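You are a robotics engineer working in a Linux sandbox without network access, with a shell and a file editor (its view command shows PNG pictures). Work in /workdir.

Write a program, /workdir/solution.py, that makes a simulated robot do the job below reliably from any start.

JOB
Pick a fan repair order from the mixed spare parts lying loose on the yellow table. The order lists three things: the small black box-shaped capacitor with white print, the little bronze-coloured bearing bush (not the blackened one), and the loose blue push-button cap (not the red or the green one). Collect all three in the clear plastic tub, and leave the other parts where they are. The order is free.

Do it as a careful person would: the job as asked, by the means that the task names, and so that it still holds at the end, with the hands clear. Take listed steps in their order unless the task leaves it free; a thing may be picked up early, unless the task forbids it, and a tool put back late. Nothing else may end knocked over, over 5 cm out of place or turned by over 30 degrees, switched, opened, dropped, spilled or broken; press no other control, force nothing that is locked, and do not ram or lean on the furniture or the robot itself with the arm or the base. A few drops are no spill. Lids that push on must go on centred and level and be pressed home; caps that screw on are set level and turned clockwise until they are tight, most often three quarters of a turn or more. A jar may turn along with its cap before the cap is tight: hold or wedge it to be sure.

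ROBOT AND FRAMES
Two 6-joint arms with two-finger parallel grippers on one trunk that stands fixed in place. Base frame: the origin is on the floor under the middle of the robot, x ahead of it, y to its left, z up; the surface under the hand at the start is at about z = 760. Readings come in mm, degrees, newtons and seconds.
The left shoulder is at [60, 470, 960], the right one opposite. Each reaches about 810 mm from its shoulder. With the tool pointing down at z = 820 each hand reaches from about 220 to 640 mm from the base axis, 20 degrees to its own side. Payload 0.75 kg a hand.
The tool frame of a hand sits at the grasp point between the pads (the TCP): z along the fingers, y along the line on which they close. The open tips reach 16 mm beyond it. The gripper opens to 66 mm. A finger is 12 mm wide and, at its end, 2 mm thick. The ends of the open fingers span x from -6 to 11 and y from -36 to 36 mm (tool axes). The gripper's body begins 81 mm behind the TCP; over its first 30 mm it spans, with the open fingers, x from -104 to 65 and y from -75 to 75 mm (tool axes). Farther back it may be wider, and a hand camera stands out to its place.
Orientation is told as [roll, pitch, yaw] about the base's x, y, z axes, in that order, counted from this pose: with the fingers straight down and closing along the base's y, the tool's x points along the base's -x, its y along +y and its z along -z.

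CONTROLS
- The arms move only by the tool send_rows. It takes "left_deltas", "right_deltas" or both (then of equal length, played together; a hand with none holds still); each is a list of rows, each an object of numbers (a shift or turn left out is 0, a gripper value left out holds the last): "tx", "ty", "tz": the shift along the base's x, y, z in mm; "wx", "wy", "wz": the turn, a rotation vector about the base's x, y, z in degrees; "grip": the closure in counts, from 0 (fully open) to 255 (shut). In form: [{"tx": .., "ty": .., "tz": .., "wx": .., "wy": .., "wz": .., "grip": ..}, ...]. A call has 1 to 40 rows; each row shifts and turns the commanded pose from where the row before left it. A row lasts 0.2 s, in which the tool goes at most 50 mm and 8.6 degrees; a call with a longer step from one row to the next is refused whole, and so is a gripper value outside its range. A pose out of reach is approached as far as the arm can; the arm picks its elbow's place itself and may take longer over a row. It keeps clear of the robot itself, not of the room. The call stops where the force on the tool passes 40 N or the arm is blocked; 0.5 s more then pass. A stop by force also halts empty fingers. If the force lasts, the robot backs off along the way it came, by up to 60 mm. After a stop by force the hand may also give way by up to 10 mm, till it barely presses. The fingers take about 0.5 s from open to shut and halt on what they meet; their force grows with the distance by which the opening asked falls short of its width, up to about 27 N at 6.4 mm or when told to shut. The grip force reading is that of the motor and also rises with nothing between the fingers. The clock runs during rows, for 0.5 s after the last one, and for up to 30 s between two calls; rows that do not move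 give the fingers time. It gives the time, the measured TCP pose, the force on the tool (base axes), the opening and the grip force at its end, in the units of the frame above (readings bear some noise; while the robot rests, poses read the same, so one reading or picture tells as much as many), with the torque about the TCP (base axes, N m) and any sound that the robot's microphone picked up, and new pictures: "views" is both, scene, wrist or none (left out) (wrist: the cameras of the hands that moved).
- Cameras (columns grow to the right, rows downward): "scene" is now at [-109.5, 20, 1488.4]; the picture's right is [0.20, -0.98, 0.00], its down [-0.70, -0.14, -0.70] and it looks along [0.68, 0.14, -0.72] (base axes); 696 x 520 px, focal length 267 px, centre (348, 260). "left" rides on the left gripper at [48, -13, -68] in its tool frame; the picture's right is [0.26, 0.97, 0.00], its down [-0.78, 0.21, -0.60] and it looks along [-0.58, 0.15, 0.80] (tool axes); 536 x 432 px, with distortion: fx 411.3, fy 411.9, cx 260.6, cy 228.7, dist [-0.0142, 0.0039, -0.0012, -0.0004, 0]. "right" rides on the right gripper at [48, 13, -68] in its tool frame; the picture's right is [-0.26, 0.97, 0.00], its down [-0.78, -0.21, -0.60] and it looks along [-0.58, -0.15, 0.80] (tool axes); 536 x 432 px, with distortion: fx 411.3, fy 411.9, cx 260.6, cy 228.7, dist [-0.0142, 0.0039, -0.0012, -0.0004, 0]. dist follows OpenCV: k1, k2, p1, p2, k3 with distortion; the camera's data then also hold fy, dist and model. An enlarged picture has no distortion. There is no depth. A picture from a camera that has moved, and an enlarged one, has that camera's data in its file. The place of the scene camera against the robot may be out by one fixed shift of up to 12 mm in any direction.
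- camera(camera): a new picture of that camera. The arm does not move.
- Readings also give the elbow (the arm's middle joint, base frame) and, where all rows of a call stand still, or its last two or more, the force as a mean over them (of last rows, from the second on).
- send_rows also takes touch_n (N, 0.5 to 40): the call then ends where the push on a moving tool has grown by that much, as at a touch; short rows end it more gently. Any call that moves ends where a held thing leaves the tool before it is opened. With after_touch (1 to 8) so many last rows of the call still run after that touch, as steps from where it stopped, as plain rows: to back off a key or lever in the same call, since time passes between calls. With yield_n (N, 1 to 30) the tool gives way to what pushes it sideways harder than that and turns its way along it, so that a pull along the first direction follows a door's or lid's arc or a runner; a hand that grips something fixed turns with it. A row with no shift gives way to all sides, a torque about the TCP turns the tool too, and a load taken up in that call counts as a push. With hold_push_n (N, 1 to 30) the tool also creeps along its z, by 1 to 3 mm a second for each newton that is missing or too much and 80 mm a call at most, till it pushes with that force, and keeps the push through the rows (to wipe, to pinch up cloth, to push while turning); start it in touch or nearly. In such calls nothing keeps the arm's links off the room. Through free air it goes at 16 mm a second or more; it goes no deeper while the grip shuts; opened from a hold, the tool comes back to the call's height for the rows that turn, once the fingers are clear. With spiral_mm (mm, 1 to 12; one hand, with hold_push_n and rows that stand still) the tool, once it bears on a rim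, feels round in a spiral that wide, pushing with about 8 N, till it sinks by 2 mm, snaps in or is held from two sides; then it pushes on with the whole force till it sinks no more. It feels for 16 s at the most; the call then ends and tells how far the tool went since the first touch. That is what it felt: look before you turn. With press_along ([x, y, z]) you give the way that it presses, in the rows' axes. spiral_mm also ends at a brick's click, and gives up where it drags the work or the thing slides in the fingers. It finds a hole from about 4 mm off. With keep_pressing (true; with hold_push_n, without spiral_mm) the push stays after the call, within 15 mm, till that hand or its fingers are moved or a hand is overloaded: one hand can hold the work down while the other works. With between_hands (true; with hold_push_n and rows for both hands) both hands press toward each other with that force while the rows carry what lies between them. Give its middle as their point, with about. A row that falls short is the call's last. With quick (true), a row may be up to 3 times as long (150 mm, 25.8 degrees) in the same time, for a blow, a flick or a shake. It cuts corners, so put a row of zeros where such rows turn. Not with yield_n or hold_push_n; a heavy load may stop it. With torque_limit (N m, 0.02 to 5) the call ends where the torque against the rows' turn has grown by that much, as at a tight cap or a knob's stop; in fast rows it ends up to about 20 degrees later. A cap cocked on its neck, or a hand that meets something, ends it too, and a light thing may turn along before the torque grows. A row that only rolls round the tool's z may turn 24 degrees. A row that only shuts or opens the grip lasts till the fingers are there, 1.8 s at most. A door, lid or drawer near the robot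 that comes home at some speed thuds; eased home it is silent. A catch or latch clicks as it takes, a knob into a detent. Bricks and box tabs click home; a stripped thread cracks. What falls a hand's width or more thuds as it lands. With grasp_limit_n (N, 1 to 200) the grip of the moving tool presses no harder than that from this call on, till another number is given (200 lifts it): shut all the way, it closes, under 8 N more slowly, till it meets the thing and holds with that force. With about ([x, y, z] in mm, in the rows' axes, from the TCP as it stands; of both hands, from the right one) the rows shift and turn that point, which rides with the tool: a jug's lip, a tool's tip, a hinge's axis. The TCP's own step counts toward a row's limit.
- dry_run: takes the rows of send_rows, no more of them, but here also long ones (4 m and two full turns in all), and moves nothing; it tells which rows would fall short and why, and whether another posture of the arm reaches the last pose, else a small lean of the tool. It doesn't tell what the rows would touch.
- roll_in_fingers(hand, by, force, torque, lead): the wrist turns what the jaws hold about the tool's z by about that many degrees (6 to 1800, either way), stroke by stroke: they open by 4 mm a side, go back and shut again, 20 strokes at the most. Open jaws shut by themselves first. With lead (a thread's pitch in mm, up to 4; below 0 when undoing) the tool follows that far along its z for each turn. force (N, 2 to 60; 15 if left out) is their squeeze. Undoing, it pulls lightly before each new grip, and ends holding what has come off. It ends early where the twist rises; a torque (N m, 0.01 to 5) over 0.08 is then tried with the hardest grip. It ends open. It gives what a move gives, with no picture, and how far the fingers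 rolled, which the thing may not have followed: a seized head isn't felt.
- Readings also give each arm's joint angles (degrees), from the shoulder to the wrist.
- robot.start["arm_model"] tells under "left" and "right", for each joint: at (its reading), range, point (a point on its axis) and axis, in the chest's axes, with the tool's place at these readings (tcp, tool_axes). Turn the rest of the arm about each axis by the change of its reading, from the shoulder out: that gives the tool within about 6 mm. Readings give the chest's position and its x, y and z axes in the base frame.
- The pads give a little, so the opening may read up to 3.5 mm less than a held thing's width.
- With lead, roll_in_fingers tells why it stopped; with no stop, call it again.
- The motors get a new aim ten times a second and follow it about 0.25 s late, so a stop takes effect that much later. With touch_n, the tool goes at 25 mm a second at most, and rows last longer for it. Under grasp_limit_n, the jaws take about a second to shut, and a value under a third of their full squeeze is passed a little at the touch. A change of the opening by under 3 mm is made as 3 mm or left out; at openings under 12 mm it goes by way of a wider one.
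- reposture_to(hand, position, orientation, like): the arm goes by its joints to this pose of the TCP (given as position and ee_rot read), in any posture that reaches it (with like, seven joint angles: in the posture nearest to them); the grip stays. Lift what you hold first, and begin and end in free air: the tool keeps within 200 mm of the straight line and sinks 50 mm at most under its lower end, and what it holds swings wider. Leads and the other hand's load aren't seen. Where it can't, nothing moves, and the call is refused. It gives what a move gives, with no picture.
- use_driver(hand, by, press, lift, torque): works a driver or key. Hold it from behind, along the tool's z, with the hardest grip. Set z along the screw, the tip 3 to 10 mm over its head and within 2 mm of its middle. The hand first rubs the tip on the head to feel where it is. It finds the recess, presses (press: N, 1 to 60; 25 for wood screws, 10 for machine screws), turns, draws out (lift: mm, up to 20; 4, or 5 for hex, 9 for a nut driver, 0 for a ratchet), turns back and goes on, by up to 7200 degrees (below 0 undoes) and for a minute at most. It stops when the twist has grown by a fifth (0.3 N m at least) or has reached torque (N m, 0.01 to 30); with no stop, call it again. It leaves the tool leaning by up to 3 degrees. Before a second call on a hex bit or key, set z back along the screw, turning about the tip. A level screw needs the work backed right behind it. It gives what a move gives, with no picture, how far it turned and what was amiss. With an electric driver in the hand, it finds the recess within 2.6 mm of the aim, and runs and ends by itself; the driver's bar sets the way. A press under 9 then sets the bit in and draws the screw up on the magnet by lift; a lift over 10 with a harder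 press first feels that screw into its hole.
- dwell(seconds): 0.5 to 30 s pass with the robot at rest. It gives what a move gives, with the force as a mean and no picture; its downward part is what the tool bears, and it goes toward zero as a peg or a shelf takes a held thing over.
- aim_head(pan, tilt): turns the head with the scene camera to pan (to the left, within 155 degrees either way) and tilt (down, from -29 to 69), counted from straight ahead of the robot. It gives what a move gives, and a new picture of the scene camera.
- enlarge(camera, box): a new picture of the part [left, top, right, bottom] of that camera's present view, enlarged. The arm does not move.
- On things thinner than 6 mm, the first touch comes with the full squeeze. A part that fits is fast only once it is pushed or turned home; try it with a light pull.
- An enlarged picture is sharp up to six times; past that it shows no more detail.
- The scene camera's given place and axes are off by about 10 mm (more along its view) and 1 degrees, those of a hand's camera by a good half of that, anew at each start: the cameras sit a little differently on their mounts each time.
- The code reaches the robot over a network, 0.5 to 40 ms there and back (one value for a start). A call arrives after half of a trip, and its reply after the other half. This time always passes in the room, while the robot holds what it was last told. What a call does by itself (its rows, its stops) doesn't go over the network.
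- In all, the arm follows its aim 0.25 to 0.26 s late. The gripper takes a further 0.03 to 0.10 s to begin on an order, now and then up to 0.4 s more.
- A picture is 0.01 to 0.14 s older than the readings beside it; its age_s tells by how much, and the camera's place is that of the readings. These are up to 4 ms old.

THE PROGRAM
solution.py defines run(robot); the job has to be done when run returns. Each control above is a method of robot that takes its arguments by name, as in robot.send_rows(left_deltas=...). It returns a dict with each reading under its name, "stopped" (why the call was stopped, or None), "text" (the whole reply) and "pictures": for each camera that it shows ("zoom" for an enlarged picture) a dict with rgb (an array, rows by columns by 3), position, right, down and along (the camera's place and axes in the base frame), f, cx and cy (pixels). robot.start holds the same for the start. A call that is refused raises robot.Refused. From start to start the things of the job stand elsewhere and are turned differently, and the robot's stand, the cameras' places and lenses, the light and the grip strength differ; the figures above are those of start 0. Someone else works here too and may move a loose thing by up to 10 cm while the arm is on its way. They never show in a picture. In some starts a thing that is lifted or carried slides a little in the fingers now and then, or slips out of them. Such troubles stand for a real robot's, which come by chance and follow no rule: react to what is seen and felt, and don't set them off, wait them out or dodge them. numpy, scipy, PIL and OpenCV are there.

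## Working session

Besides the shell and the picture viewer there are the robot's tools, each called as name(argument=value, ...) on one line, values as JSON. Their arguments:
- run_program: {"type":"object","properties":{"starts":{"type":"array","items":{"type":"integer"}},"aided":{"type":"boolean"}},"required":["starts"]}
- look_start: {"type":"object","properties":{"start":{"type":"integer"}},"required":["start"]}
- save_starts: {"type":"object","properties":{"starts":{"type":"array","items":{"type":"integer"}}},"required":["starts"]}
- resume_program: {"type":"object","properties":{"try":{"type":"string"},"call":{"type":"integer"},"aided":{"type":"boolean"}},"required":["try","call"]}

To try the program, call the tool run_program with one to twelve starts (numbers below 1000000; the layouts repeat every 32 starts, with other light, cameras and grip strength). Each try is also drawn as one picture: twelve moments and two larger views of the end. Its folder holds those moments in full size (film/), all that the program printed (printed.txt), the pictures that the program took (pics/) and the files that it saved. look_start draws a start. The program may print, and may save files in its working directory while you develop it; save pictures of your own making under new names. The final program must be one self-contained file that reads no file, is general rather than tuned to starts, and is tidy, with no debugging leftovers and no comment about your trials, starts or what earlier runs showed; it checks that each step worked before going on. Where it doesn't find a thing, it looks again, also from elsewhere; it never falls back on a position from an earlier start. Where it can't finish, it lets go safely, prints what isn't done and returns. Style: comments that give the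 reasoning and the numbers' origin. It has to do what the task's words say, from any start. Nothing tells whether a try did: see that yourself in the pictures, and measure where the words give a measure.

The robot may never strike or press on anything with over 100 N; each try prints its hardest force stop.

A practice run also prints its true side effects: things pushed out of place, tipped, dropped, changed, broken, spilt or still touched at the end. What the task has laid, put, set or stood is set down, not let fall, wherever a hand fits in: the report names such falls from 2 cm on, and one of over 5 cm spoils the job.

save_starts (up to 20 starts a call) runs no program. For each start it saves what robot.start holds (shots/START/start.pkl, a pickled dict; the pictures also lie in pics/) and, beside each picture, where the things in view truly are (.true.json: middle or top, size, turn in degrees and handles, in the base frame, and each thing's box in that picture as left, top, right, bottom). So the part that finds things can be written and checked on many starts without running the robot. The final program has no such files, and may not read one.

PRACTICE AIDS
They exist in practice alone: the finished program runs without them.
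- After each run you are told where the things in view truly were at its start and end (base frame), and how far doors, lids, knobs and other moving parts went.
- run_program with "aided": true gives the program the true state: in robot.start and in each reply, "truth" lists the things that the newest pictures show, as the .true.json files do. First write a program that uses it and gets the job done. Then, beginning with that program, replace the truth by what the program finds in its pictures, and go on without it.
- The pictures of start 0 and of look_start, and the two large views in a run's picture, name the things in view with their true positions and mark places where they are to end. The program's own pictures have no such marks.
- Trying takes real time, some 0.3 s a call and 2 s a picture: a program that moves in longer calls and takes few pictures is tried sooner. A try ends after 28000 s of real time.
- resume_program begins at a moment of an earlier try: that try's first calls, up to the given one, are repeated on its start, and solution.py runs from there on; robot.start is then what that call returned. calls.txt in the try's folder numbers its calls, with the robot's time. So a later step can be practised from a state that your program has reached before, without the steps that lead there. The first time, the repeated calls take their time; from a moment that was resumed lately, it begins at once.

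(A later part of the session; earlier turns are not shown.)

```bash
cd /workdir && ls && wc -l src/*.py && cat src/a_base.py
```

```text
__pycache__
build.sh
col.py
ed.py
ends.py
err1.py
fault_slip.py
fault_tab.py
fing.py
fing2.py
fing3.py
fing4.py
kin.py
lag.py
lib.py
mont.py
old
ov.py
pics
rep.sh
runs
shots
show5.py
solution.py
src
src_v1
src_v2
src_v2b
start0
t1.py
t10.py
t11.py
t12.py
t13.py
t14.py
t15.py
t16.py
t17.py
t2.py
t3.py
t4.py
t5.py
t6.py
t7.py
t8.py
t9.py
tmp
truth.py
tubm.py
  229 src/a_base.py
   89 src/b_vision.py
  230 src/c_things.py
   87 src/d_fingers.py
  141 src/e_plan.py
  322 src/f_job.py
   96 src/z_debug.py
 1194 total
"""Picks a fan repair order: the capacitor, the bronze bush and the blue cap go into the clear tub.

The job runs in rounds. Each round surveys the table with the head camera and moves one part; the job is done when
a survey shows all three in the tub. The head camera only tells roughly where things are, so the hand's own camera
guides the fingers and heights are found by touch. A step that fails ends its round, and the next survey shows what
there is to deal with: a moved part, a moved tub, a part that has slipped out.

Lengths are in mm, angles in degrees and forces in N. Places are in the robot's base frame.
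"""
import math
from collections import Counter
from dataclasses import dataclass, replace
from itertools import product

import cv2
import numpy as np
from scipy import ndimage, optimize
from scipy.spatial import distance
from scipy.spatial.transform import Rotation

TABLE_Z = 761.0  # the table top is at 760; fingertips that touch it read about 1 mm more
TIP = np.array([2.8, 0.0, 15.7])  # the middle of the fingers' ends, from the TCP in tool axes
PARK = np.array([330.0, 400.0, 990.0])  # here the left hand leaves the head camera a free view; the right mirrors it
UP = np.array([0.0, 0.0, 1.0])
TOOL_DOWN = np.diag([-1.0, 1.0, -1.0])  # the tool's axes with the fingers straight down


class Trouble(Exception):
    """A step did not work out; the robot backs off and looks again."""


def turn(axes, degrees):
    return Rotation.from_euler(axes, degrees, degrees=True).as_matrix()


def turn_vector(rot):
    return Rotation.from_matrix(rot).as_rotvec(degrees=True)


def apart(a, b):
    """The distance as seen from above."""
    return np.linalg.norm((a - b)[..., :2], axis=-1)


def wrapped(degrees):
    return (degrees + 180) % 360 - 180


def heading(yaw):
    return np.array([np.cos(np.radians(yaw)), np.sin(np.radians(yaw)), 0.0])


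def tool_axes(yaw, lean):
    """The hand faces along yaw and closes across it; lean swings the fingers forward from straight down."""
    return turn("yz", [-lean, yaw]) @ TOOL_DOWN


# ---------------------------------------------------------------------------------------------------------------
# Moving an arm
# ---------------------------------------------------------------------------------------------------------------

class Arm:
    """Places the fingertips of one arm to within a millimetre or two of a reading.

    The joints are soft and have friction: a joint only starts once its command leads it by a certain angle, so plain
    rows end up to a centimetre off and small corrections are swallowed. Every move is therefore worked out in joint
    angles, each joint's lead is added, and the result is turned back into rows. `q` holds the joint angles as read
    and `aim` the commanded ones, or None while these are unknown (at first, and after a stop).
    """

    JOINTS = [0, 1, 3, 4, 5, 6]  # the model's joint 2 is fixed
    WAIST, SHOULDER, PITCH = 0, 1, 4  # places in `q`

    def __init__(self, robot, side):
        self.robot, self.side = robot, side
        self.model = {key: np.array(value, float) for key, value in robot.start["arm_model"][side].items()}
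        self.chest = np.array(robot.start["chest position"])
        self.shoulder = self.chest + self.model["point"][1]
        self.outward = np.sign(self.shoulder[1])
        self.home = PARK * [1, self.outward, 1]
        self.yaw = 0.0
        self.read(robot.start)
        self.aim = None

    def forward(self, q):
        """The fingertips' place, the tool's axes and the Jacobian (per degree) at these joint angles."""
        rot, shift, axes, points = np.eye(3), self.chest, [], []
        for j, angle in zip(self.JOINTS, q):
            axis, point = self.model["axis"][j], self.model["point"][j]
            axes.append(rot @ axis)
            points.append(rot @ point + shift)
            step = Rotation.from_rotvec(axis * (angle - self.model["at"][j]), degrees=True).as_matrix()
            shift, rot = shift + rot @ (point - step @ point), rot @ step
        tool = rot @ self.model["tool_axes"].T
        tip = rot @ self.model["tcp"] + shift + tool @ TIP
        jacobian = np.vstack([np.radians(np.cross(axes, tip - points)).T, np.transpose(axes)])
        return tip, tool, jacobian

    def inverse(self, tip, rot, q):
        """Joint angles near q for this pose. Newton steps of at most 15 degrees keep to the same posture."""
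        for _ in range(30):
            at, tool, jacobian = self.forward(q)
            miss = np.r_[tip - at, turn_vector(rot @ tool.T)]
            if abs(miss).max() < 0.01:
                return q
            step = np.linalg.lstsq(jacobian, miss, rcond=None)[0]
            q = q + step * min(1.0, 15.0 / abs(step).max())
        raise Trouble(f"the {self.side} arm cannot reach {tip.round()}")

    def read(self, reply):
        self.joints = reply[self.side + "_joint angles"]
        self.rot = turn("xyz", reply[self.side + "_ee_rot"]) @ TOOL_DOWN
        self.tip = reply[self.side + "_position"] + self.rot @ TIP
        # Yaw is counted on past 180 degrees, so that the wrist always turns back the way it came.
        self.yaw += wrapped(np.degrees(np.arctan2(-self.rot[0, 1], self.rot[1, 1])) - self.yaw)
        self.lean = np.degrees(np.arcsin(self.rot[:, 2] @ heading(self.yaw)))
        # The model is only good to 6 mm, so it is given the angles at which it agrees with the pose as read.
        self.q = self.inverse(self.tip, self.rot, np.array(self.joints)[self.JOINTS])
        self.width = reply[self.side + "_width"]
        self.lift_force = reply[self.side + "_wrist_force"][2]

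    def call(self, control, **arguments):
        """Runs a control. A refusal or a stop (force, blocked arm, lost part) is a Trouble and leaves `aim` unknown."""
        aim, self.aim = self.aim, None
        try:
            reply = control(**arguments)
        except self.robot.Refused as refusal:
            raise Trouble(str(refusal)) from None
        self.read(reply)
        if reply["stopped"]:
            raise Trouble(reply["stopped"])
        self.aim = aim

    def send(self, rows, **options):
        for first in range(0, len(rows), 40):  # a call takes 40 rows
            self.call(self.robot.send_rows, **{self.side + "_deltas": rows[first:first + 40]}, **options)

    def jump(self, tip, yaw=0.0, lean=0.0):
        """Goes to an absolute pose, which makes `aim` known. Only for free air: the tool may sink 50 mm on its way."""
        rot = tool_axes(yaw, lean)
        angles = Rotation.from_matrix(rot @ TOOL_DOWN).as_euler("xyz", degrees=True)
        self.call(self.robot.reposture_to, hand=self.side, position=(tip - rot @ TIP).tolist(),
                  orientation=angles.tolist(), like=self.joints)
        self.aim = self.inverse(tip, rot, self.q)

    def lead_band(self, tip):
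        """The leads (command less reading) at which each joint just moves backward and forward, as measured on the arm.

        Shoulder and elbow bear the arm's weight, so their bands lie off zero; the shoulder's grows with the reach.
        """
        return (np.array([-0.12, -0.5 - 0.004 * apart(tip, self.shoulder), -0.9, -0.1, -0.25, -0.15]),
                np.array([0.12, -0.1, 0.1, 0.1, 0.25, 0.15]))

    def steer(self, aims):
        """Takes the command through these joint angles, in rows within the limits of 50 mm and 8.6 degrees."""
        rows = []
        tip, rot, _ = self.forward(self.aim)
        for aim in aims:
            next_tip, next_rot, _ = self.forward(aim)
            shift = next_tip - tip - (next_rot - rot) @ TIP
            twist = turn_vector(next_rot @ rot.T)
            count = int(max(np.linalg.norm(shift) / 49, np.linalg.norm(twist) / 8.5)) + 1
            rows += [dict(zip(("tx", "ty", "tz", "wx", "wy", "wz"), (np.r_[shift, twist] / count).tolist()))] * count
            tip, rot = next_tip, next_rot
        self.aim = aims[-1]
        self.send(rows)

    def go(self, goal, yaw, lean, step=30.0):
        """Moves the fingertips in a straight line, by at most `step` mm and 7 degrees a row."""
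        start, end = np.r_[self.tip, self.yaw, self.lean], np.r_[goal, yaw, lean]
        way = end - start
        # The move eases in and out against overshoot: its middle is 30 % faster than its mean, its ends 30 % slower.
        count = int(1.3 * max(np.linalg.norm(way[:3]) / step, np.linalg.norm(way[3:]) / 7)) + 1
        q, lead, aims = self.q, self.aim - self.q, []
        for k in np.arange(1, count + 1) / count:
            pose = start + way * (k - 0.3 * np.sin(2 * np.pi * k) / (2 * np.pi))
            next_q = self.inverse(pose[:3], tool_axes(*pose[3:]), q)
            low, high = self.lead_band(pose[:3])
            lead = np.where(next_q - q > 0.05, high, np.where(next_q - q < -0.05, low, np.clip(lead, low, high)))
            q = next_q
            aims.append(q + lead)
        self.steer(aims)

    def rise(self, height):
        """Lifts the fingertips straight up to at least this height over the table."""
        if self.aim is None:
            # From 100 mm up, a jump that sinks by 50 mm still clears the tub's rim.
            self.send([{"tz": max(TABLE_Z + 100 - self.tip[2], 0.0) / 5}] * 5)
            self.jump(self.tip + 10 * UP, self.yaw, self.lean)
        elif self.tip[2] < TABLE_Z + height - 5:
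            self.go(np.r_[self.tip[:2], TABLE_Z + height], self.yaw, self.lean, step=15)

    def creep(self, sideways, down=0.0):
        """A step of a few mm. Waist and wrist pitch stick least and make it; the shoulder only joins in to go down."""
        joints = [self.WAIST, self.PITCH] + [self.SHOULDER] * (down > 0)
        count, step = len(joints), np.zeros(6)
        step[joints] = np.linalg.solve(self.forward(self.q)[2][:count, joints], np.r_[sideways[:2], -down][:count])
        # A joint that did not follow the last step keeps the lead it has built up, so its push grows step by step.
        old, (low, high) = self.aim - self.q, self.lead_band(self.tip)
        lead = np.where(step > 0.1, np.maximum(old, high), np.where(step < -0.1, np.minimum(old, low), old))
        # At -0.3 the shoulder is about to sink; at -0.8, well inside its band, it holds and presses on nothing.
        lead[self.SHOULDER] = max(old[self.SHOULDER], -0.3) if down else -0.8
        self.steer([self.q + step + lead])

    def align(self, goal):
        """Brings the fingertips over the goal."""
        for _ in range(4):
            if apart(goal, self.tip) > 1.0:
                self.creep(goal - self.tip)

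    def lower(self, goal):
        """Feels down toward the goal in steps of 2.5 mm, and tells whether the hand came to rest on something.

        Friction alone reads about 5 N, varies by 3 N and can hold the hand for a step or two. So a touch takes 12 N
        more while the hand still sinks, and the less the more steps it has stood still; four always count.
        """
        forces, stalls = [5.0], 0
        while self.tip[2] > goal[2] + 1.5:
            height = self.tip[2]
            self.creep(0.3 * (goal - self.tip), 2.5)
            stalls = stalls + 1 if height - self.tip[2] < 0.7 else 0
            if self.lift_force - np.median(forces) > (12, 4.5, 3, 2, -np.inf)[stalls]:
                self.creep(np.zeros(2))  # takes the push off again
                return True
            forces.append(self.lift_force)
        return False

    def open_to(self, width):
        self.send([{"grip": float(np.clip(255 * (1 - width / 66), 0, 255))}])  # 0 counts are 66 mm, 255 are shut
```

```bash
cd /workdir && cat src/f_job.py
```

```text
# ---------------------------------------------------------------------------------------------------------------
# The job
# ---------------------------------------------------------------------------------------------------------------

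ORDER = ("capacitor", "bronze bush", "blue cap")  # the biggest goes first, while the tub is empty
CARRY = 58.0  # the fingertips' height on their way: the tub's 40, and 18 for sag and for a part that hangs low
SQUEEZE_N = 15.0  # ample for parts of a few grams, and too little to harm the plastic cap
RELAY_COST = 25.0  # for putting a part down on the table for the other arm, in the units of Plan.cost
ROUNDS = 20  # four to seven do the job; the rest are for mishaps


def hover(plan, goal, height):
    """A place from which the goal is in view: the fingers leave the camera free about 17 degrees off their axis."""
    back = max(0.0, height - 25) * (np.tan(np.radians(plan.lean)) + 0.3)
    return goal + height * UP - back * heading(plan.yaw)


class Job:
    def __init__(self, robot):
        self.robot = robot
        self.arms = [Arm(robot, side) for side in ("left", "right")]
        self.cameras = {arm: HandCamera(robot, arm) for arm in self.arms}
        # Tilted by 52 degrees, the head looks at the middle of the arms' reach.
        self.scene = View(robot.aim_head(pan=0, tilt=52)["pictures"]["scene"])
        self.edge = front_edge(self.scene)
        self.things = {}  # by name, placed as the head camera sees them
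        self.clutter = np.zeros((0, 4))  # posts on all else that is not bare table
        self.offset = np.zeros(3)  # from the head camera's places to the arms', up to 25 mm; renewed at each grip
        self.busy = None  # the arm that is over the table
        self.held = None  # the name of the part in its fingers
        self.plan = None  # what it is trying to do
        self.failed = []  # plans that have come to nothing
        self.picks, self.relays = Counter(), Counter()  # how often each part was tried, and handed over

    # Looking

    def tile(self, y):
        """An enlarged view of a strip of the table, 480 mm wide and as deep as the arms reach."""
        corners = np.array(list(product((190, 700), (y - 240, y + 240), (TABLE_Z, TABLE_Z + 40))))
        pixels = self.scene.project(corners)
        box = np.clip([pixels.min(axis=0), pixels.max(axis=0)], 0, self.scene.rgb.shape[1::-1]).ravel()
        return View(self.robot.enlarge(camera="scene", box=box.astype(int).tolist())["pictures"]["zoom"])

    def doubted(self, thing):
        """Each grasp that has failed at a place makes it less likely that the part is really there."""
        failures = sum(apart(plan.at, thing.at) < 12 for plan in self.failed if not plan.load)
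        return replace(thing, match=thing.match - 0.06 * failures)

    def recognise(self, views):
        found = [thing for view in views for thing in find_things(view) if thing.at[0] > self.edge - 15]
        things = told_apart(map(self.doubted, found))
        tub = find_tub(views, np.array([450, -100, TABLE_Z]), 400, range(0, 180, 4), cell=2)
        tub = find_tub(views, tub.at, 6, tub.yaw + np.arange(-3, 4), cell=1)
        if tub.match > 0.33:
            things["tub"] = tub
        return things

    def survey(self):
        """Finds everything anew. The strips overlap by more than the tub's length and span both arms' reach."""
        views = [self.tile(y) for y in (-400, -100, 200)]
        self.things = self.recognise(views)
        if self.held:
            return  # an arm is still in the picture, and would pass for clutter
        if self.unseen():
            self.search()
        grid = table_grid(np.s_[190:760:10], np.s_[-650:451:10])
        known = sum(sample(grown(view.table, 5), view.project(grid)) for view in views) > 0
        for thing in self.things.values():
            known |= apart(grid, thing.at) < (110 if thing.name == "tub" else thing.shape.size.sum() / 2)
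        # The height of unknown things cannot be seen; they are taken as 30 mm, a little over the tallest part.
        self.clutter = np.array([(x, y, 0, 30) for x, y, _ in grid[~known]]).reshape(-1, 4)

    def search(self):
        """Looks with the hand cameras for what the head camera misses: first over the tub, then all over the table."""
        tub = self.things.get("tub")
        spots = [np.array([x, y, TABLE_Z]) for y in (-30, -260, -500, 220) for x in (300, 430, 560)]
        for spot in ([tub.at + self.offset] if tub else []) + spots:
            arm = min(self.arms, key=lambda arm: apart(spot, arm.shoulder))
            if arm is not self.busy:
                self.stand_clear()
            # From 170 mm up the camera's free view is 50 mm ahead of the fingers; beyond its reach the hand leans.
            self.busy, yaw, away = arm, bearing(arm, spot), apart(spot, arm.shoulder) - 50
            reach = np.clip(away, 220, 530)
            arm.go(np.r_[arm.shoulder[:2], TABLE_Z + 170] + reach * heading(yaw), yaw,
                   np.degrees(np.arctan2(away - reach, 200)), step=45)
            seen = self.recognise([self.cameras[arm].look()])
            shift = tub.at - seen["tub"].at if tub and "tub" in seen else -self.offset
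            for name in self.unseen() & seen.keys():
                self.things[name] = replace(seen[name], at=seen[name].at + shift)
            if not self.unseen():
                break
        self.stand_clear()

    def unseen(self):
        return {*ORDER, "tub"} - self.things.keys()

    def collected(self, name):
        return {name, "tub"} <= self.things.keys() and inside(self.things["tub"], self.things[name].at)

    def missing(self):
        return [name for name in ORDER if not self.collected(name)]

    def identify(self, name):
        """Makes sure from close by which part this is and how it lies. Gives its place for the arm."""
        thing = self.things[name]
        seen = told_apart(find_things(self.cameras[self.busy].look())).get(name)
        if not seen or apart(seen.at, thing.at + self.offset) > 45:  # the cameras disagree by less than that
            raise Trouble(f"the {name} is not where it was")
        # If it stands taller than the head camera took it, it is that much nearer along that camera's line of sight.
        pixel = self.scene.project(thing.at + thing.shape.size[2] / 2 * UP)
        thing.at = np.r_[self.scene.on_plane(pixel, TABLE_Z + seen.shape.size[2] / 2)[:2], TABLE_Z]
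        thing.shape, thing.yaw = seen.shape, seen.yaw
        return seen.at

    def sight(self, name, expected, within):
        near = [thing for thing in find_things(self.cameras[self.busy].look(), [name])
                if thing.shape is self.things[name].shape and apart(thing.at, expected) < within]
        if not near:
            raise Trouble(f"the {name} is not where it was")
        return max(near, key=lambda thing: thing.match).at

    def sight_tub(self):
        """From the tub's surveyed place to its place for the arm. So near, only an eighth of its lines need show."""
        tub = self.things["tub"]
        seen = find_tub([self.cameras[self.busy].look()], tub.at + self.offset, 130, tub.yaw + np.arange(-6, 7, 2),
                        rises=range(-9, 10, 3), least=0.12)
        if seen.match < 0.4 or apart(seen.at, tub.at + self.offset) > 30:
            raise Trouble("the tub is not where it was")
        return (seen.at - tub.at) * [1, 1, 0]

    def check_surroundings(self, name):
        """Someone may have moved things since the survey. The arm hides much now, so only plain sightings count."""
        views, tub = [self.tile(self.plan.at[1])], self.things["tub"]
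        unmoved = find_tub(views, tub.at, 3, [tub.yaw], cell=1).match
        for other, thing in self.recognise(views).items():
            if other != name and thing.match > (max(0.42, unmoved + 0.15) if other == "tub" else 0.85):
                self.things[other] = thing
        if room(self.plan.hand_points(), self.planner(name).posts) < -2:
            raise Trouble(f"something has been put beside the {name}")

    # Planning

    def planner(self, name):
        posts, loose = [self.clutter], [np.zeros((0, 4))]
        for other in self.things.keys() - {name}:
            (loose if other in ORDER and self.collected(other) else posts).append(posts_of(self.things[other]))
        return Planner(np.vstack(posts), np.vstack(loose), self.failed)

    def plan_delivery(self, name, width):
        """For each arm: its way into the tub, or None where the other arm had better take over; and the cost."""
        plans = [self.planner(name).into_tub(arm, self.things["tub"], width) for arm in self.arms]
        costs = [plan.cost if plan else np.inf for plan in plans]
        if min(costs) == np.inf:
            raise Trouble("neither hand has room in the tub")
        relay = RELAY_COST * (1 + self.relays[name])  # so that no part is handed over again and again
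        return {arm: (plan, cost) if cost <= other + relay else (None, other + relay)
                for arm, plan, cost, other in zip(self.arms, plans, costs, costs[::-1])}

    # Handling

    def pick(self, name):
        """Comes down in stages, with a new look at each, then grips the part and lifts it."""
        thing = self.things[name]
        self.picks[name] += 1
        delivery = self.plan_delivery(name, thing.shape.size[0] - 2)  # the pads give by up to 2 mm
        plans = filter(None, [self.planner(name).grasp(arm, thing) for arm in self.arms])
        plan = self.plan = min(plans, key=lambda plan: plan.cost + delivery[plan.arm][1], default=None)
        if not plan:
            raise Trouble(f"neither hand can get at the {name}")
        arm = self.busy = plan.arm
        arm.go(hover(plan, plan.at + self.offset, 125), plan.yaw, plan.lean, step=45)
        arm.go(hover(plan, plan.at + self.offset, 90), plan.yaw, plan.lean)
        at = self.identify(name)
        plan = self.planner(name).grasp(arm, thing)
        if not plan:
            raise Trouble(f"there is no room for the fingers round the {name}")
        self.plan, ahead = plan, plan.at - thing.at
        arm.open_to(plan.opening)
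        arm.go(hover(plan, at + ahead, 55), plan.yaw, plan.lean)  # still over everything on the table
        at = self.sight(name, at, 15)
        self.check_surroundings(name)
        arm.go(at + ahead + (thing.shape.size[2] + 10) * UP, plan.yaw, plan.lean, step=15)
        for _ in range(3):
            at = self.sight(name, at, 12)
            miss = apart(at + ahead, arm.tip)
            arm.align(at + ahead)
            if miss < 4:  # a correction this small needs no further look
                break
        self.offset = at - thing.at
        # The table is felt within 14 mm of where it is read; a stop over 8 mm up is on something else.
        if not arm.lower(at + ahead - 14 * UP) or arm.tip[2] > TABLE_Z + 8:
            raise Trouble(f"the fingers did not come down on the table beside the {name}")
        self.grip(name)
        arm.rise(CARRY)

    def grip(self, name):
        arm = self.busy
        arm.send([{"grip": 255}], grasp_limit_n=SQUEEZE_N)
        if not self.holding() or arm.width > self.plan.opening - 4:
            arm.open_to(self.plan.opening)
            raise Trouble(f"the fingers did not close on the {name}")
        self.held = name

    def holding(self):
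        return self.busy.width > 6  # the thinnest part is 11 mm

    def carry(self, at, yaw, lean):
        arm = self.busy
        # A leaning hand sags more and has its camera lower.
        arm.go(np.r_[at[:2], TABLE_Z + CARRY + 4 + 0.2 * max(lean, arm.lean)], yaw, lean)
        if not self.holding():
            raise Trouble(f"the {self.held} has slipped out")

    def deliver(self):
        """Sets the held part down in the tub, or else within the other arm's easy reach of 520 mm."""
        arm = self.busy
        plan = self.plan = self.plan_delivery(self.held, arm.width)[arm][0] if "tub" in self.things else None
        if not plan:
            self.relays[self.held] += 1
            self.put_on_table(next(other.shoulder for other in self.arms if other is not arm), 520)
            return
        goal = plan.at + self.offset
        for _ in range(3):
            self.carry(goal, plan.yaw, plan.lean)
            goal = plan.at + self.sight_tub()
            if apart(goal, arm.tip) < 6:  # near enough to creep the rest
                break
        self.set_down(goal)

    def put_on_table(self, near, slack):
        arm, tub = self.busy, self.things.get("tub")
        plan = self.plan = self.planner(self.held).onto_table(arm, tub, arm.width, self.edge, near, slack)
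        if not plan:
            raise Trouble("there is no free spot on the table")
        self.carry(plan.at + self.offset, plan.yaw, plan.lean)
        self.set_down(plan.at + self.offset)

    def set_down(self, goal):
        """Lowers the part until it rests, or to the planned height over the tub's 4 mm floor, and lets go."""
        arm = self.busy
        arm.align(goal)
        hanging = goal[2] > TABLE_Z + 1
        touched = arm.lower(goal + (4 if hanging else -14) * UP)
        # Up to 28 mm the part rests on the floor or on another part; higher up, the hand has met the rim.
        if not (touched or hanging) or arm.tip[2] > max(TABLE_Z + 28, goal[2] + 8):
            raise Trouble(f"the {self.held} did not come down on a floor")
        arm.open_to(arm.width + RELEASE)
        self.held = None

    def stand_clear(self):
        """Parks the empty hands: straight up out of the things, then rising on toward the side."""
        for arm in self.arms:
            if arm is self.busy:
                arm.rise(CARRY)
                arm.go(np.r_[(0.7 * arm.tip + 0.3 * arm.home)[:2], TABLE_Z + 170], arm.yaw, min(arm.lean, 25), step=45)
                arm.go(arm.home, 0, 0, step=45)
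            if arm is self.busy or arm.aim is None:
                arm.jump(arm.home)  # an absolute pose, so that the rows' small errors do not add up
                arm.open_to(66)
        self.busy = None

    def make_way(self):
        """Clears the head camera's view. A part still in hand is held low over bare table, 280 mm to the side."""
        arm = self.busy
        if not (self.held and self.holding()):
            self.held = None
            self.stand_clear()
            return
        arm.rise(CARRY)
        aside = np.array([400, arm.tip[1] + 280 * arm.outward, TABLE_Z])
        plan = self.planner(self.held).onto_table(arm, None, arm.width, self.edge, aside, 0)
        if plan:
            self.carry(plan.at + self.offset, plan.yaw, plan.lean)

    def advance(self):
        """One round: surveys the table, and moves one part unless the job is done. Tells whether it is."""
        self.make_way()
        self.survey()
        if not self.held:
            if not self.missing():
                return True
            names = [name for name in self.missing() if name in self.things]
            if not names or "tub" not in self.things:
                raise Trouble("cannot see the " + " and the ".join(sorted(self.unseen())))
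            self.pick(min(names, key=lambda name: self.picks[name] // 4))  # after four tries, the next has its turn
        self.deliver()
        return False

    def let_go(self):
        """Puts down what is still held, parks the hands and takes a last look."""
        if self.held and self.holding():
            self.busy.rise(CARRY)
            self.put_on_table(self.busy.tip, 0)
        self.held = None
        self.stand_clear()
        self.survey()
        return True

    def repeat(self, step, times):
        """Runs a step until it tells that it is done, and learns from each plan that fails on the way."""
        for _ in range(times):
            self.plan = None
            try:
                if step():
                    return True
            except Trouble as trouble:
                print("Looking again:", trouble)
                if self.plan:
                    self.failed.append(self.plan)
        return False


def run(robot):
    job = Job(robot)
    if not job.repeat(job.advance, ROUNDS):
        job.repeat(job.let_go, 3)
    if job.missing():
        print("Not done. Not seen in the tub:", ", ".join(job.missing()))
    else:
        print("All three parts are in the tub.")
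```

```bash
cd /workdir && cat src/e_plan.py src/d_fingers.py
```

```text
# ---------------------------------------------------------------------------------------------------------------
# Choosing the hand's pose
# ---------------------------------------------------------------------------------------------------------------

WRIST = 216.0  # from the fingertips back to the wrist's pitch axis
RELEASE = 9.0  # the fingers open by this much to let go: clear of the part, yet slim enough for the tub


@dataclass
class Plan:
    """A pose of one hand's fingertips, for gripping or for letting go. An easy one costs about 0, a tight one 50."""

    cost: float
    arm: Arm
    at: np.ndarray
    yaw: float
    lean: float
    opening: float
    load: float = 0.0  # how far a held part reaches ahead of the fingers' middle and behind it

    def hand_points(self):
        """Points on the tapering fingers, the camera, the gripper's body and the held part."""
        fingers = [(x, sign * (self.opening / 2 + y), -h) for h in (0, 9, 18, 27, 36, 45, 56) for sign in (-1, 1)
                   for x in (-5.5 - 0.35 * h, 0, 5.5 + 0.21 * h) for y in (0, 2 + 0.45 * h)]
        camera = [(x, y, z) for x, z in ((35, -76), (48, -70), (60, -78)) for y in (-24, -8, 8, 24)]
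        body = [(x, y, -97) for x in (-107, 62) for y in range(-75, 76, 15)]
        held = [(x * self.load, y * (self.opening - RELEASE) / 2, 0)
                for x, y in product(np.linspace(-1, 1, 5), repeat=2) if self.load]
        return np.array(fingers + camera + body + held) @ tool_axes(self.yaw, self.lean).T + self.at

    def like(self, other):
        return (self.arm is other.arm and apart(self.at, other.at) < 20
                and abs(self.yaw - other.yaw) < 20 and abs(self.lean - other.lean) < 10)


def bearing(arm, at):
    return np.degrees(np.arctan2(*(at - arm.shoulder)[1::-1]))


def posts_of(thing):
    """A thing as upright posts: rows of x, y, radius and height. The tub's wall flares, so its foot stands 12 high."""
    if thing.name == "tub":
        groups = [(TUB_RIM[::4], 3, 40), (TUB_FOOT[::2], 0, 12)]
    elif thing.shape.turns:
        half = thing.shape.size[:2] / 2 + thing.shape.tabs - 4
        grid = [(x * half[0], y * half[1], 0) for x, y in product(np.linspace(-1, 1, 5), repeat=2)]
        groups = [(np.array(grid), 4.5, thing.shape.size[2])]
    else:
        groups = [(np.zeros((1, 3)), thing.shape.size[0] / 2, thing.shape.size[2])]
    return np.vstack([np.c_[placed(points, thing.at, thing.yaw)[:, :2], np.tile([radius, top], (len(points), 1))]
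                      for points, radius, top in groups])


def room(points, posts):
    """The least gap, up to 50 mm, that these points leave to the posts as they come straight down to their places."""
    posts = posts[apart(posts[:, :2], points[0, :2]) < 200]
    beside = distance.cdist(points[:, :2], posts[:, :2]) - posts[:, 2]
    above = points[:, 2:] - TABLE_Z - posts[:, 3]
    return np.maximum(beside, above).min(initial=50.0)


def stance_cost(arm, at, yaw, lean):
    """The hand works best upright and facing away from its shoulder; a lean extends its reach.

    With the wrist over 580 mm out the arm is nearly straight and its force reading goes wild; under 170 it is folded.
    """
    x, y, _ = at - arm.shoulder
    swing = abs(wrapped(yaw - math.degrees(math.atan2(y, x))))
    back = WRIST * math.sin(math.radians(lean))
    reach = math.hypot(x - back * math.cos(math.radians(yaw)), y - back * math.sin(math.radians(yaw)))
    if not 170 < reach < 580 or swing > 115:
        return np.inf
    return 0.03 * swing + 0.1 * lean + 0.006 * lean ** 2 + 0.02 * max(0.0, reach - 545, 220 - reach) ** 2


class Planner:
    """Finds hand poses that miss the `posts` and, as far as may be, the `loose` posts of the parts in the tub."""

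    def __init__(self, posts, loose, failed):
        self.posts, self.loose, self.failed = posts, loose, failed

    def cheapest(self, plans, wanted):
        """The best plan or None. Less room than `wanted` costs extra, and so does repeating a plan that has failed."""
        best = None
        for plan in sorted(plans, key=lambda plan: plan.cost):
            if plan.cost >= (best.cost if best else np.inf):
                break
            points = plan.hand_points()
            free = room(points, self.posts)
            plan.cost += 60 * max(0.0, 1 - free / wanted) ** 2 + 12 * sum(map(plan.like, self.failed))
            plan.cost += 20 * max(0.0, 1 - room(points, self.loose) / 8) ** 2
            if free > 0 and (not best or plan.cost < best.cost):
                best = plan
        return best

    def grasp(self, arm, thing):
        """A round part is gripped from any side; another one across two faces, at need 6 mm off its middle."""
        shape, radial = thing.shape, bearing(arm, thing.at)
        if shape.turns:
            # Which side has the tabs is not known, so the opening allows for them on both.
            grips = [(thing.yaw + 90 * (axis + 1) + half, shape.size[axis], 2 * shape.tabs[axis], shift)
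                     for axis, half, shift in product((0, 1), (0, 180), (0, -6, 6))]
        else:
            grips = [(radial + swing, shape.size[0], 0, 0) for swing in range(-105, 106, 15)]
        plans = []
        # 9 mm to spare at each finger, or 5 in a tight spot, cover an aim that is good to about 3 mm.
        for (yaw, width, tabs, shift), lean, spare in product(grips, (0, 7, 14, 20, 25, 30, 35), (18, 10)):
            yaw = radial + wrapped(yaw - radial)
            # Leaning fingers reach past the part, so that they pass through its middle 5 mm above the table.
            at = thing.at + (shift + 5 * np.tan(np.radians(lean))) * heading(yaw)
            cost = stance_cost(arm, at, yaw, lean) + tabs + 3 * abs(shift) + 0.5 * (18 - spare) + 0.15 * lean
            # The camera should have a free line of sight to the part.
            sight = at + np.linspace([15, 0, -28], [45, 0, -84], 8) @ tool_axes(yaw, lean).T
            plans.append(Plan(cost + 6 * (room(sight, self.posts) < 8), arm, at, yaw, lean, width + tabs + spare))
        return self.cheapest(plans, 12)

    def set_down(self, arm, spots, width, wanted):
        load = 22 if width > 22 else 8  # half of the capacitor with its tabs, or half of a small part
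        plans = []
        for at, cost in spots:
            for yaw, lean in product(bearing(arm, at) + np.array([-25, 0, 25]), range(0, 51, 5)):
                plans.append(Plan(cost + stance_cost(arm, at, yaw, lean), arm, at, yaw, lean, width + RELEASE, load))
        return self.cheapest(plans, wanted)

    def into_tub(self, arm, tub, width):
        """A spot on the tub's floor, by choice near one of its ends, to leave room for the other parts.

        Where a leaning hand does not fit in that far, it lets go 13 mm higher, which is a fall of under 2 cm. The last
        resort is 34 mm, about the rim's height.
        """
        spots = [(placed(np.array([x, y, drop]), tub.at, tub.yaw), 0.1 * (56 - abs(y)) + cost)
                 for x in range(-32, 33, 8) for y in range(-56, 57, 8) for drop, cost in ((0, 0), (13, 26), (34, 120))]
        return self.set_down(arm, spots, width, 12)

    def onto_table(self, arm, tub, width, edge, near, slack):
        """A spot within about `slack` of `near`. It is aimed at blind, so it wants 40 mm of room and 75 to the edge."""
        spots = [np.array([x, y, TABLE_Z]) for x in np.arange(edge + 75, 540, 15) for y in range(-510, 400, 15)]
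        spots = [(at, 0.1 * max(0.0, apart(at, near) - slack)) for at in spots if not (tub and inside(tub, at, 25))]
        return self.set_down(arm, spots, width, 40)


# ---------------------------------------------------------------------------------------------------------------
# The hand cameras
# ---------------------------------------------------------------------------------------------------------------

# The last 25 mm of a finger as its camera sees it: the corners of its outline in tool axes, with the jaws shut.
FINGER_EDGE = np.array([[12.9, 12.35, -9.3], [7.87, 1.5, 15.7], [7.87, -0.1, 15.7],
                        [-2.15, -0.1, 15.7], [-10.8, 2.2, -9.3]])


class HandCamera:
    """A hand's camera, calibrated on the two fingers in its own picture.

    Its given place is some mm off, and the whole hand is some mm from where it is read. Once the camera's place
    against the fingers is known, a part is measured against the very fingers that grip it, and both errors drop out.
    """

    def __init__(self, robot, arm):
        self.robot, self.arm = robot, arm
        view = View(robot.start["pictures"][arm.side])
        self.place = (view.position - arm.tip) @ arm.rot + TIP  # place and axes are kept in tool axes
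        self.axes = view.axes @ arm.rot
        self.trust = 0.0  # the share of the fingers' outline that the best calibration so far explains
        self.calibrate(view)

    def finger(self, sign):
        return (FINGER_EDGE + [0, self.arm.width / 2, 0]) * [1, sign, 1]

    def edges(self, view):
        """Pixels along both fingers' outlines, and their outward normals."""
        pixels, normals = [], []
        for sign in (-1, 1):
            corners = view.project(self.finger(sign))
            for a, b, count in zip(corners, corners[1:], (16, 2, 10, 16)):
                pixels += list(np.linspace(a, b, count + 2)[1:-1])
                normals += [(b - a)[::-1] * [-sign, sign] / np.linalg.norm(b - a)] * count
        return np.array(pixels), np.array(normals)

    def calibrate(self, view):
        """Fits the outlines to the edges of the black fingers, and keeps the result if it is the best so far."""
        light = np.minimum(view.brightness, 0.9)  # glints are to be no stronger edges than the table
        smooth = cv2.GaussianBlur(light, (0, 0), 1.5)
        # First a search over the camera's place, to about 20 mm each way.
        shifts = np.mgrid[-80:81:3, -80:81:3].reshape(2, -1, 1).transpose(1, 2, 0)
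        view.axes, places = self.axes, []
        for depth in np.arange(-20, 21, 2.0):
            view.position = self.place + depth * self.axes[2]
            pixels, normals = self.edges(view)
            outer, inner = (sample(smooth, pixels + side * normals + shifts, np.nan) for side in (4, -4))
            contrast = np.nan_to_num(outer - inner).mean(axis=1)
            sideways = shifts[contrast.argmax(), 0] @ self.axes[:2] / view.scale(TIP)
            places.append((contrast.max(), view.position - sideways))
        view.position = max(places, key=lambda place: place[0])[1]
        # Then a fit to the steepest edge near each outline pixel. The given axes are good to about a degree, so a
        # degree of change counts like a pixel of miss.
        for reach in (8, 4):
            pixels, normals = self.edges(view)
            steps = np.arange(-reach, reach, 0.25)
            profiles = sample(light, pixels[:, None] + steps[:, None] * normals[:, None], np.nan)
            slopes = np.nan_to_num(np.gradient(profiles, 0.25, axis=1))
            seen = pixels + steps[slopes.argmax(axis=1), None] * normals
            sharp = slopes.max(axis=1) > 0.04

            def misses(pose):
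                view.position, view.axes = pose[:3], self.axes @ turn("xyz", pose[3:])
                return np.r_[((self.edges(view)[0] - seen) * normals).sum(axis=1) * sharp, pose[3:]]

            pose = optimize.least_squares(misses, np.r_[view.position, 0, 0, 0], loss="soft_l1", f_scale=0.7).x
            share = (sharp & (abs(misses(pose)[:-3]) < 1.0)).reshape(2, -1).mean(axis=1).min()
        if share > max(self.trust, 0.5):
            self.place, self.axes, self.trust = view.position, view.axes, share

    def look(self):
        """A new picture with the fingers masked out, placed by the arm's readings."""
        view = View(self.robot.camera(camera=self.arm.side)["pictures"][self.arm.side])
        if self.trust < 0.9:
            self.calibrate(view)
        view.position, view.axes = self.place, self.axes
        for sign in (-1, 1):
            corners = view.project(self.finger(sign))
            # The finger's two long edges are drawn on to beyond the picture's border.
            near, far = (end + 20 * (end - tip) for tip, end in (corners[[1, 0]], corners[[3, 4]]))
            view.hidden |= grown(filled(np.vstack([near, corners, far]), view.hidden.shape), 4)
        view.position = self.arm.tip + self.arm.rot @ (self.place - TIP)
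        view.axes = self.axes @ self.arm.rot.T
        return view
```

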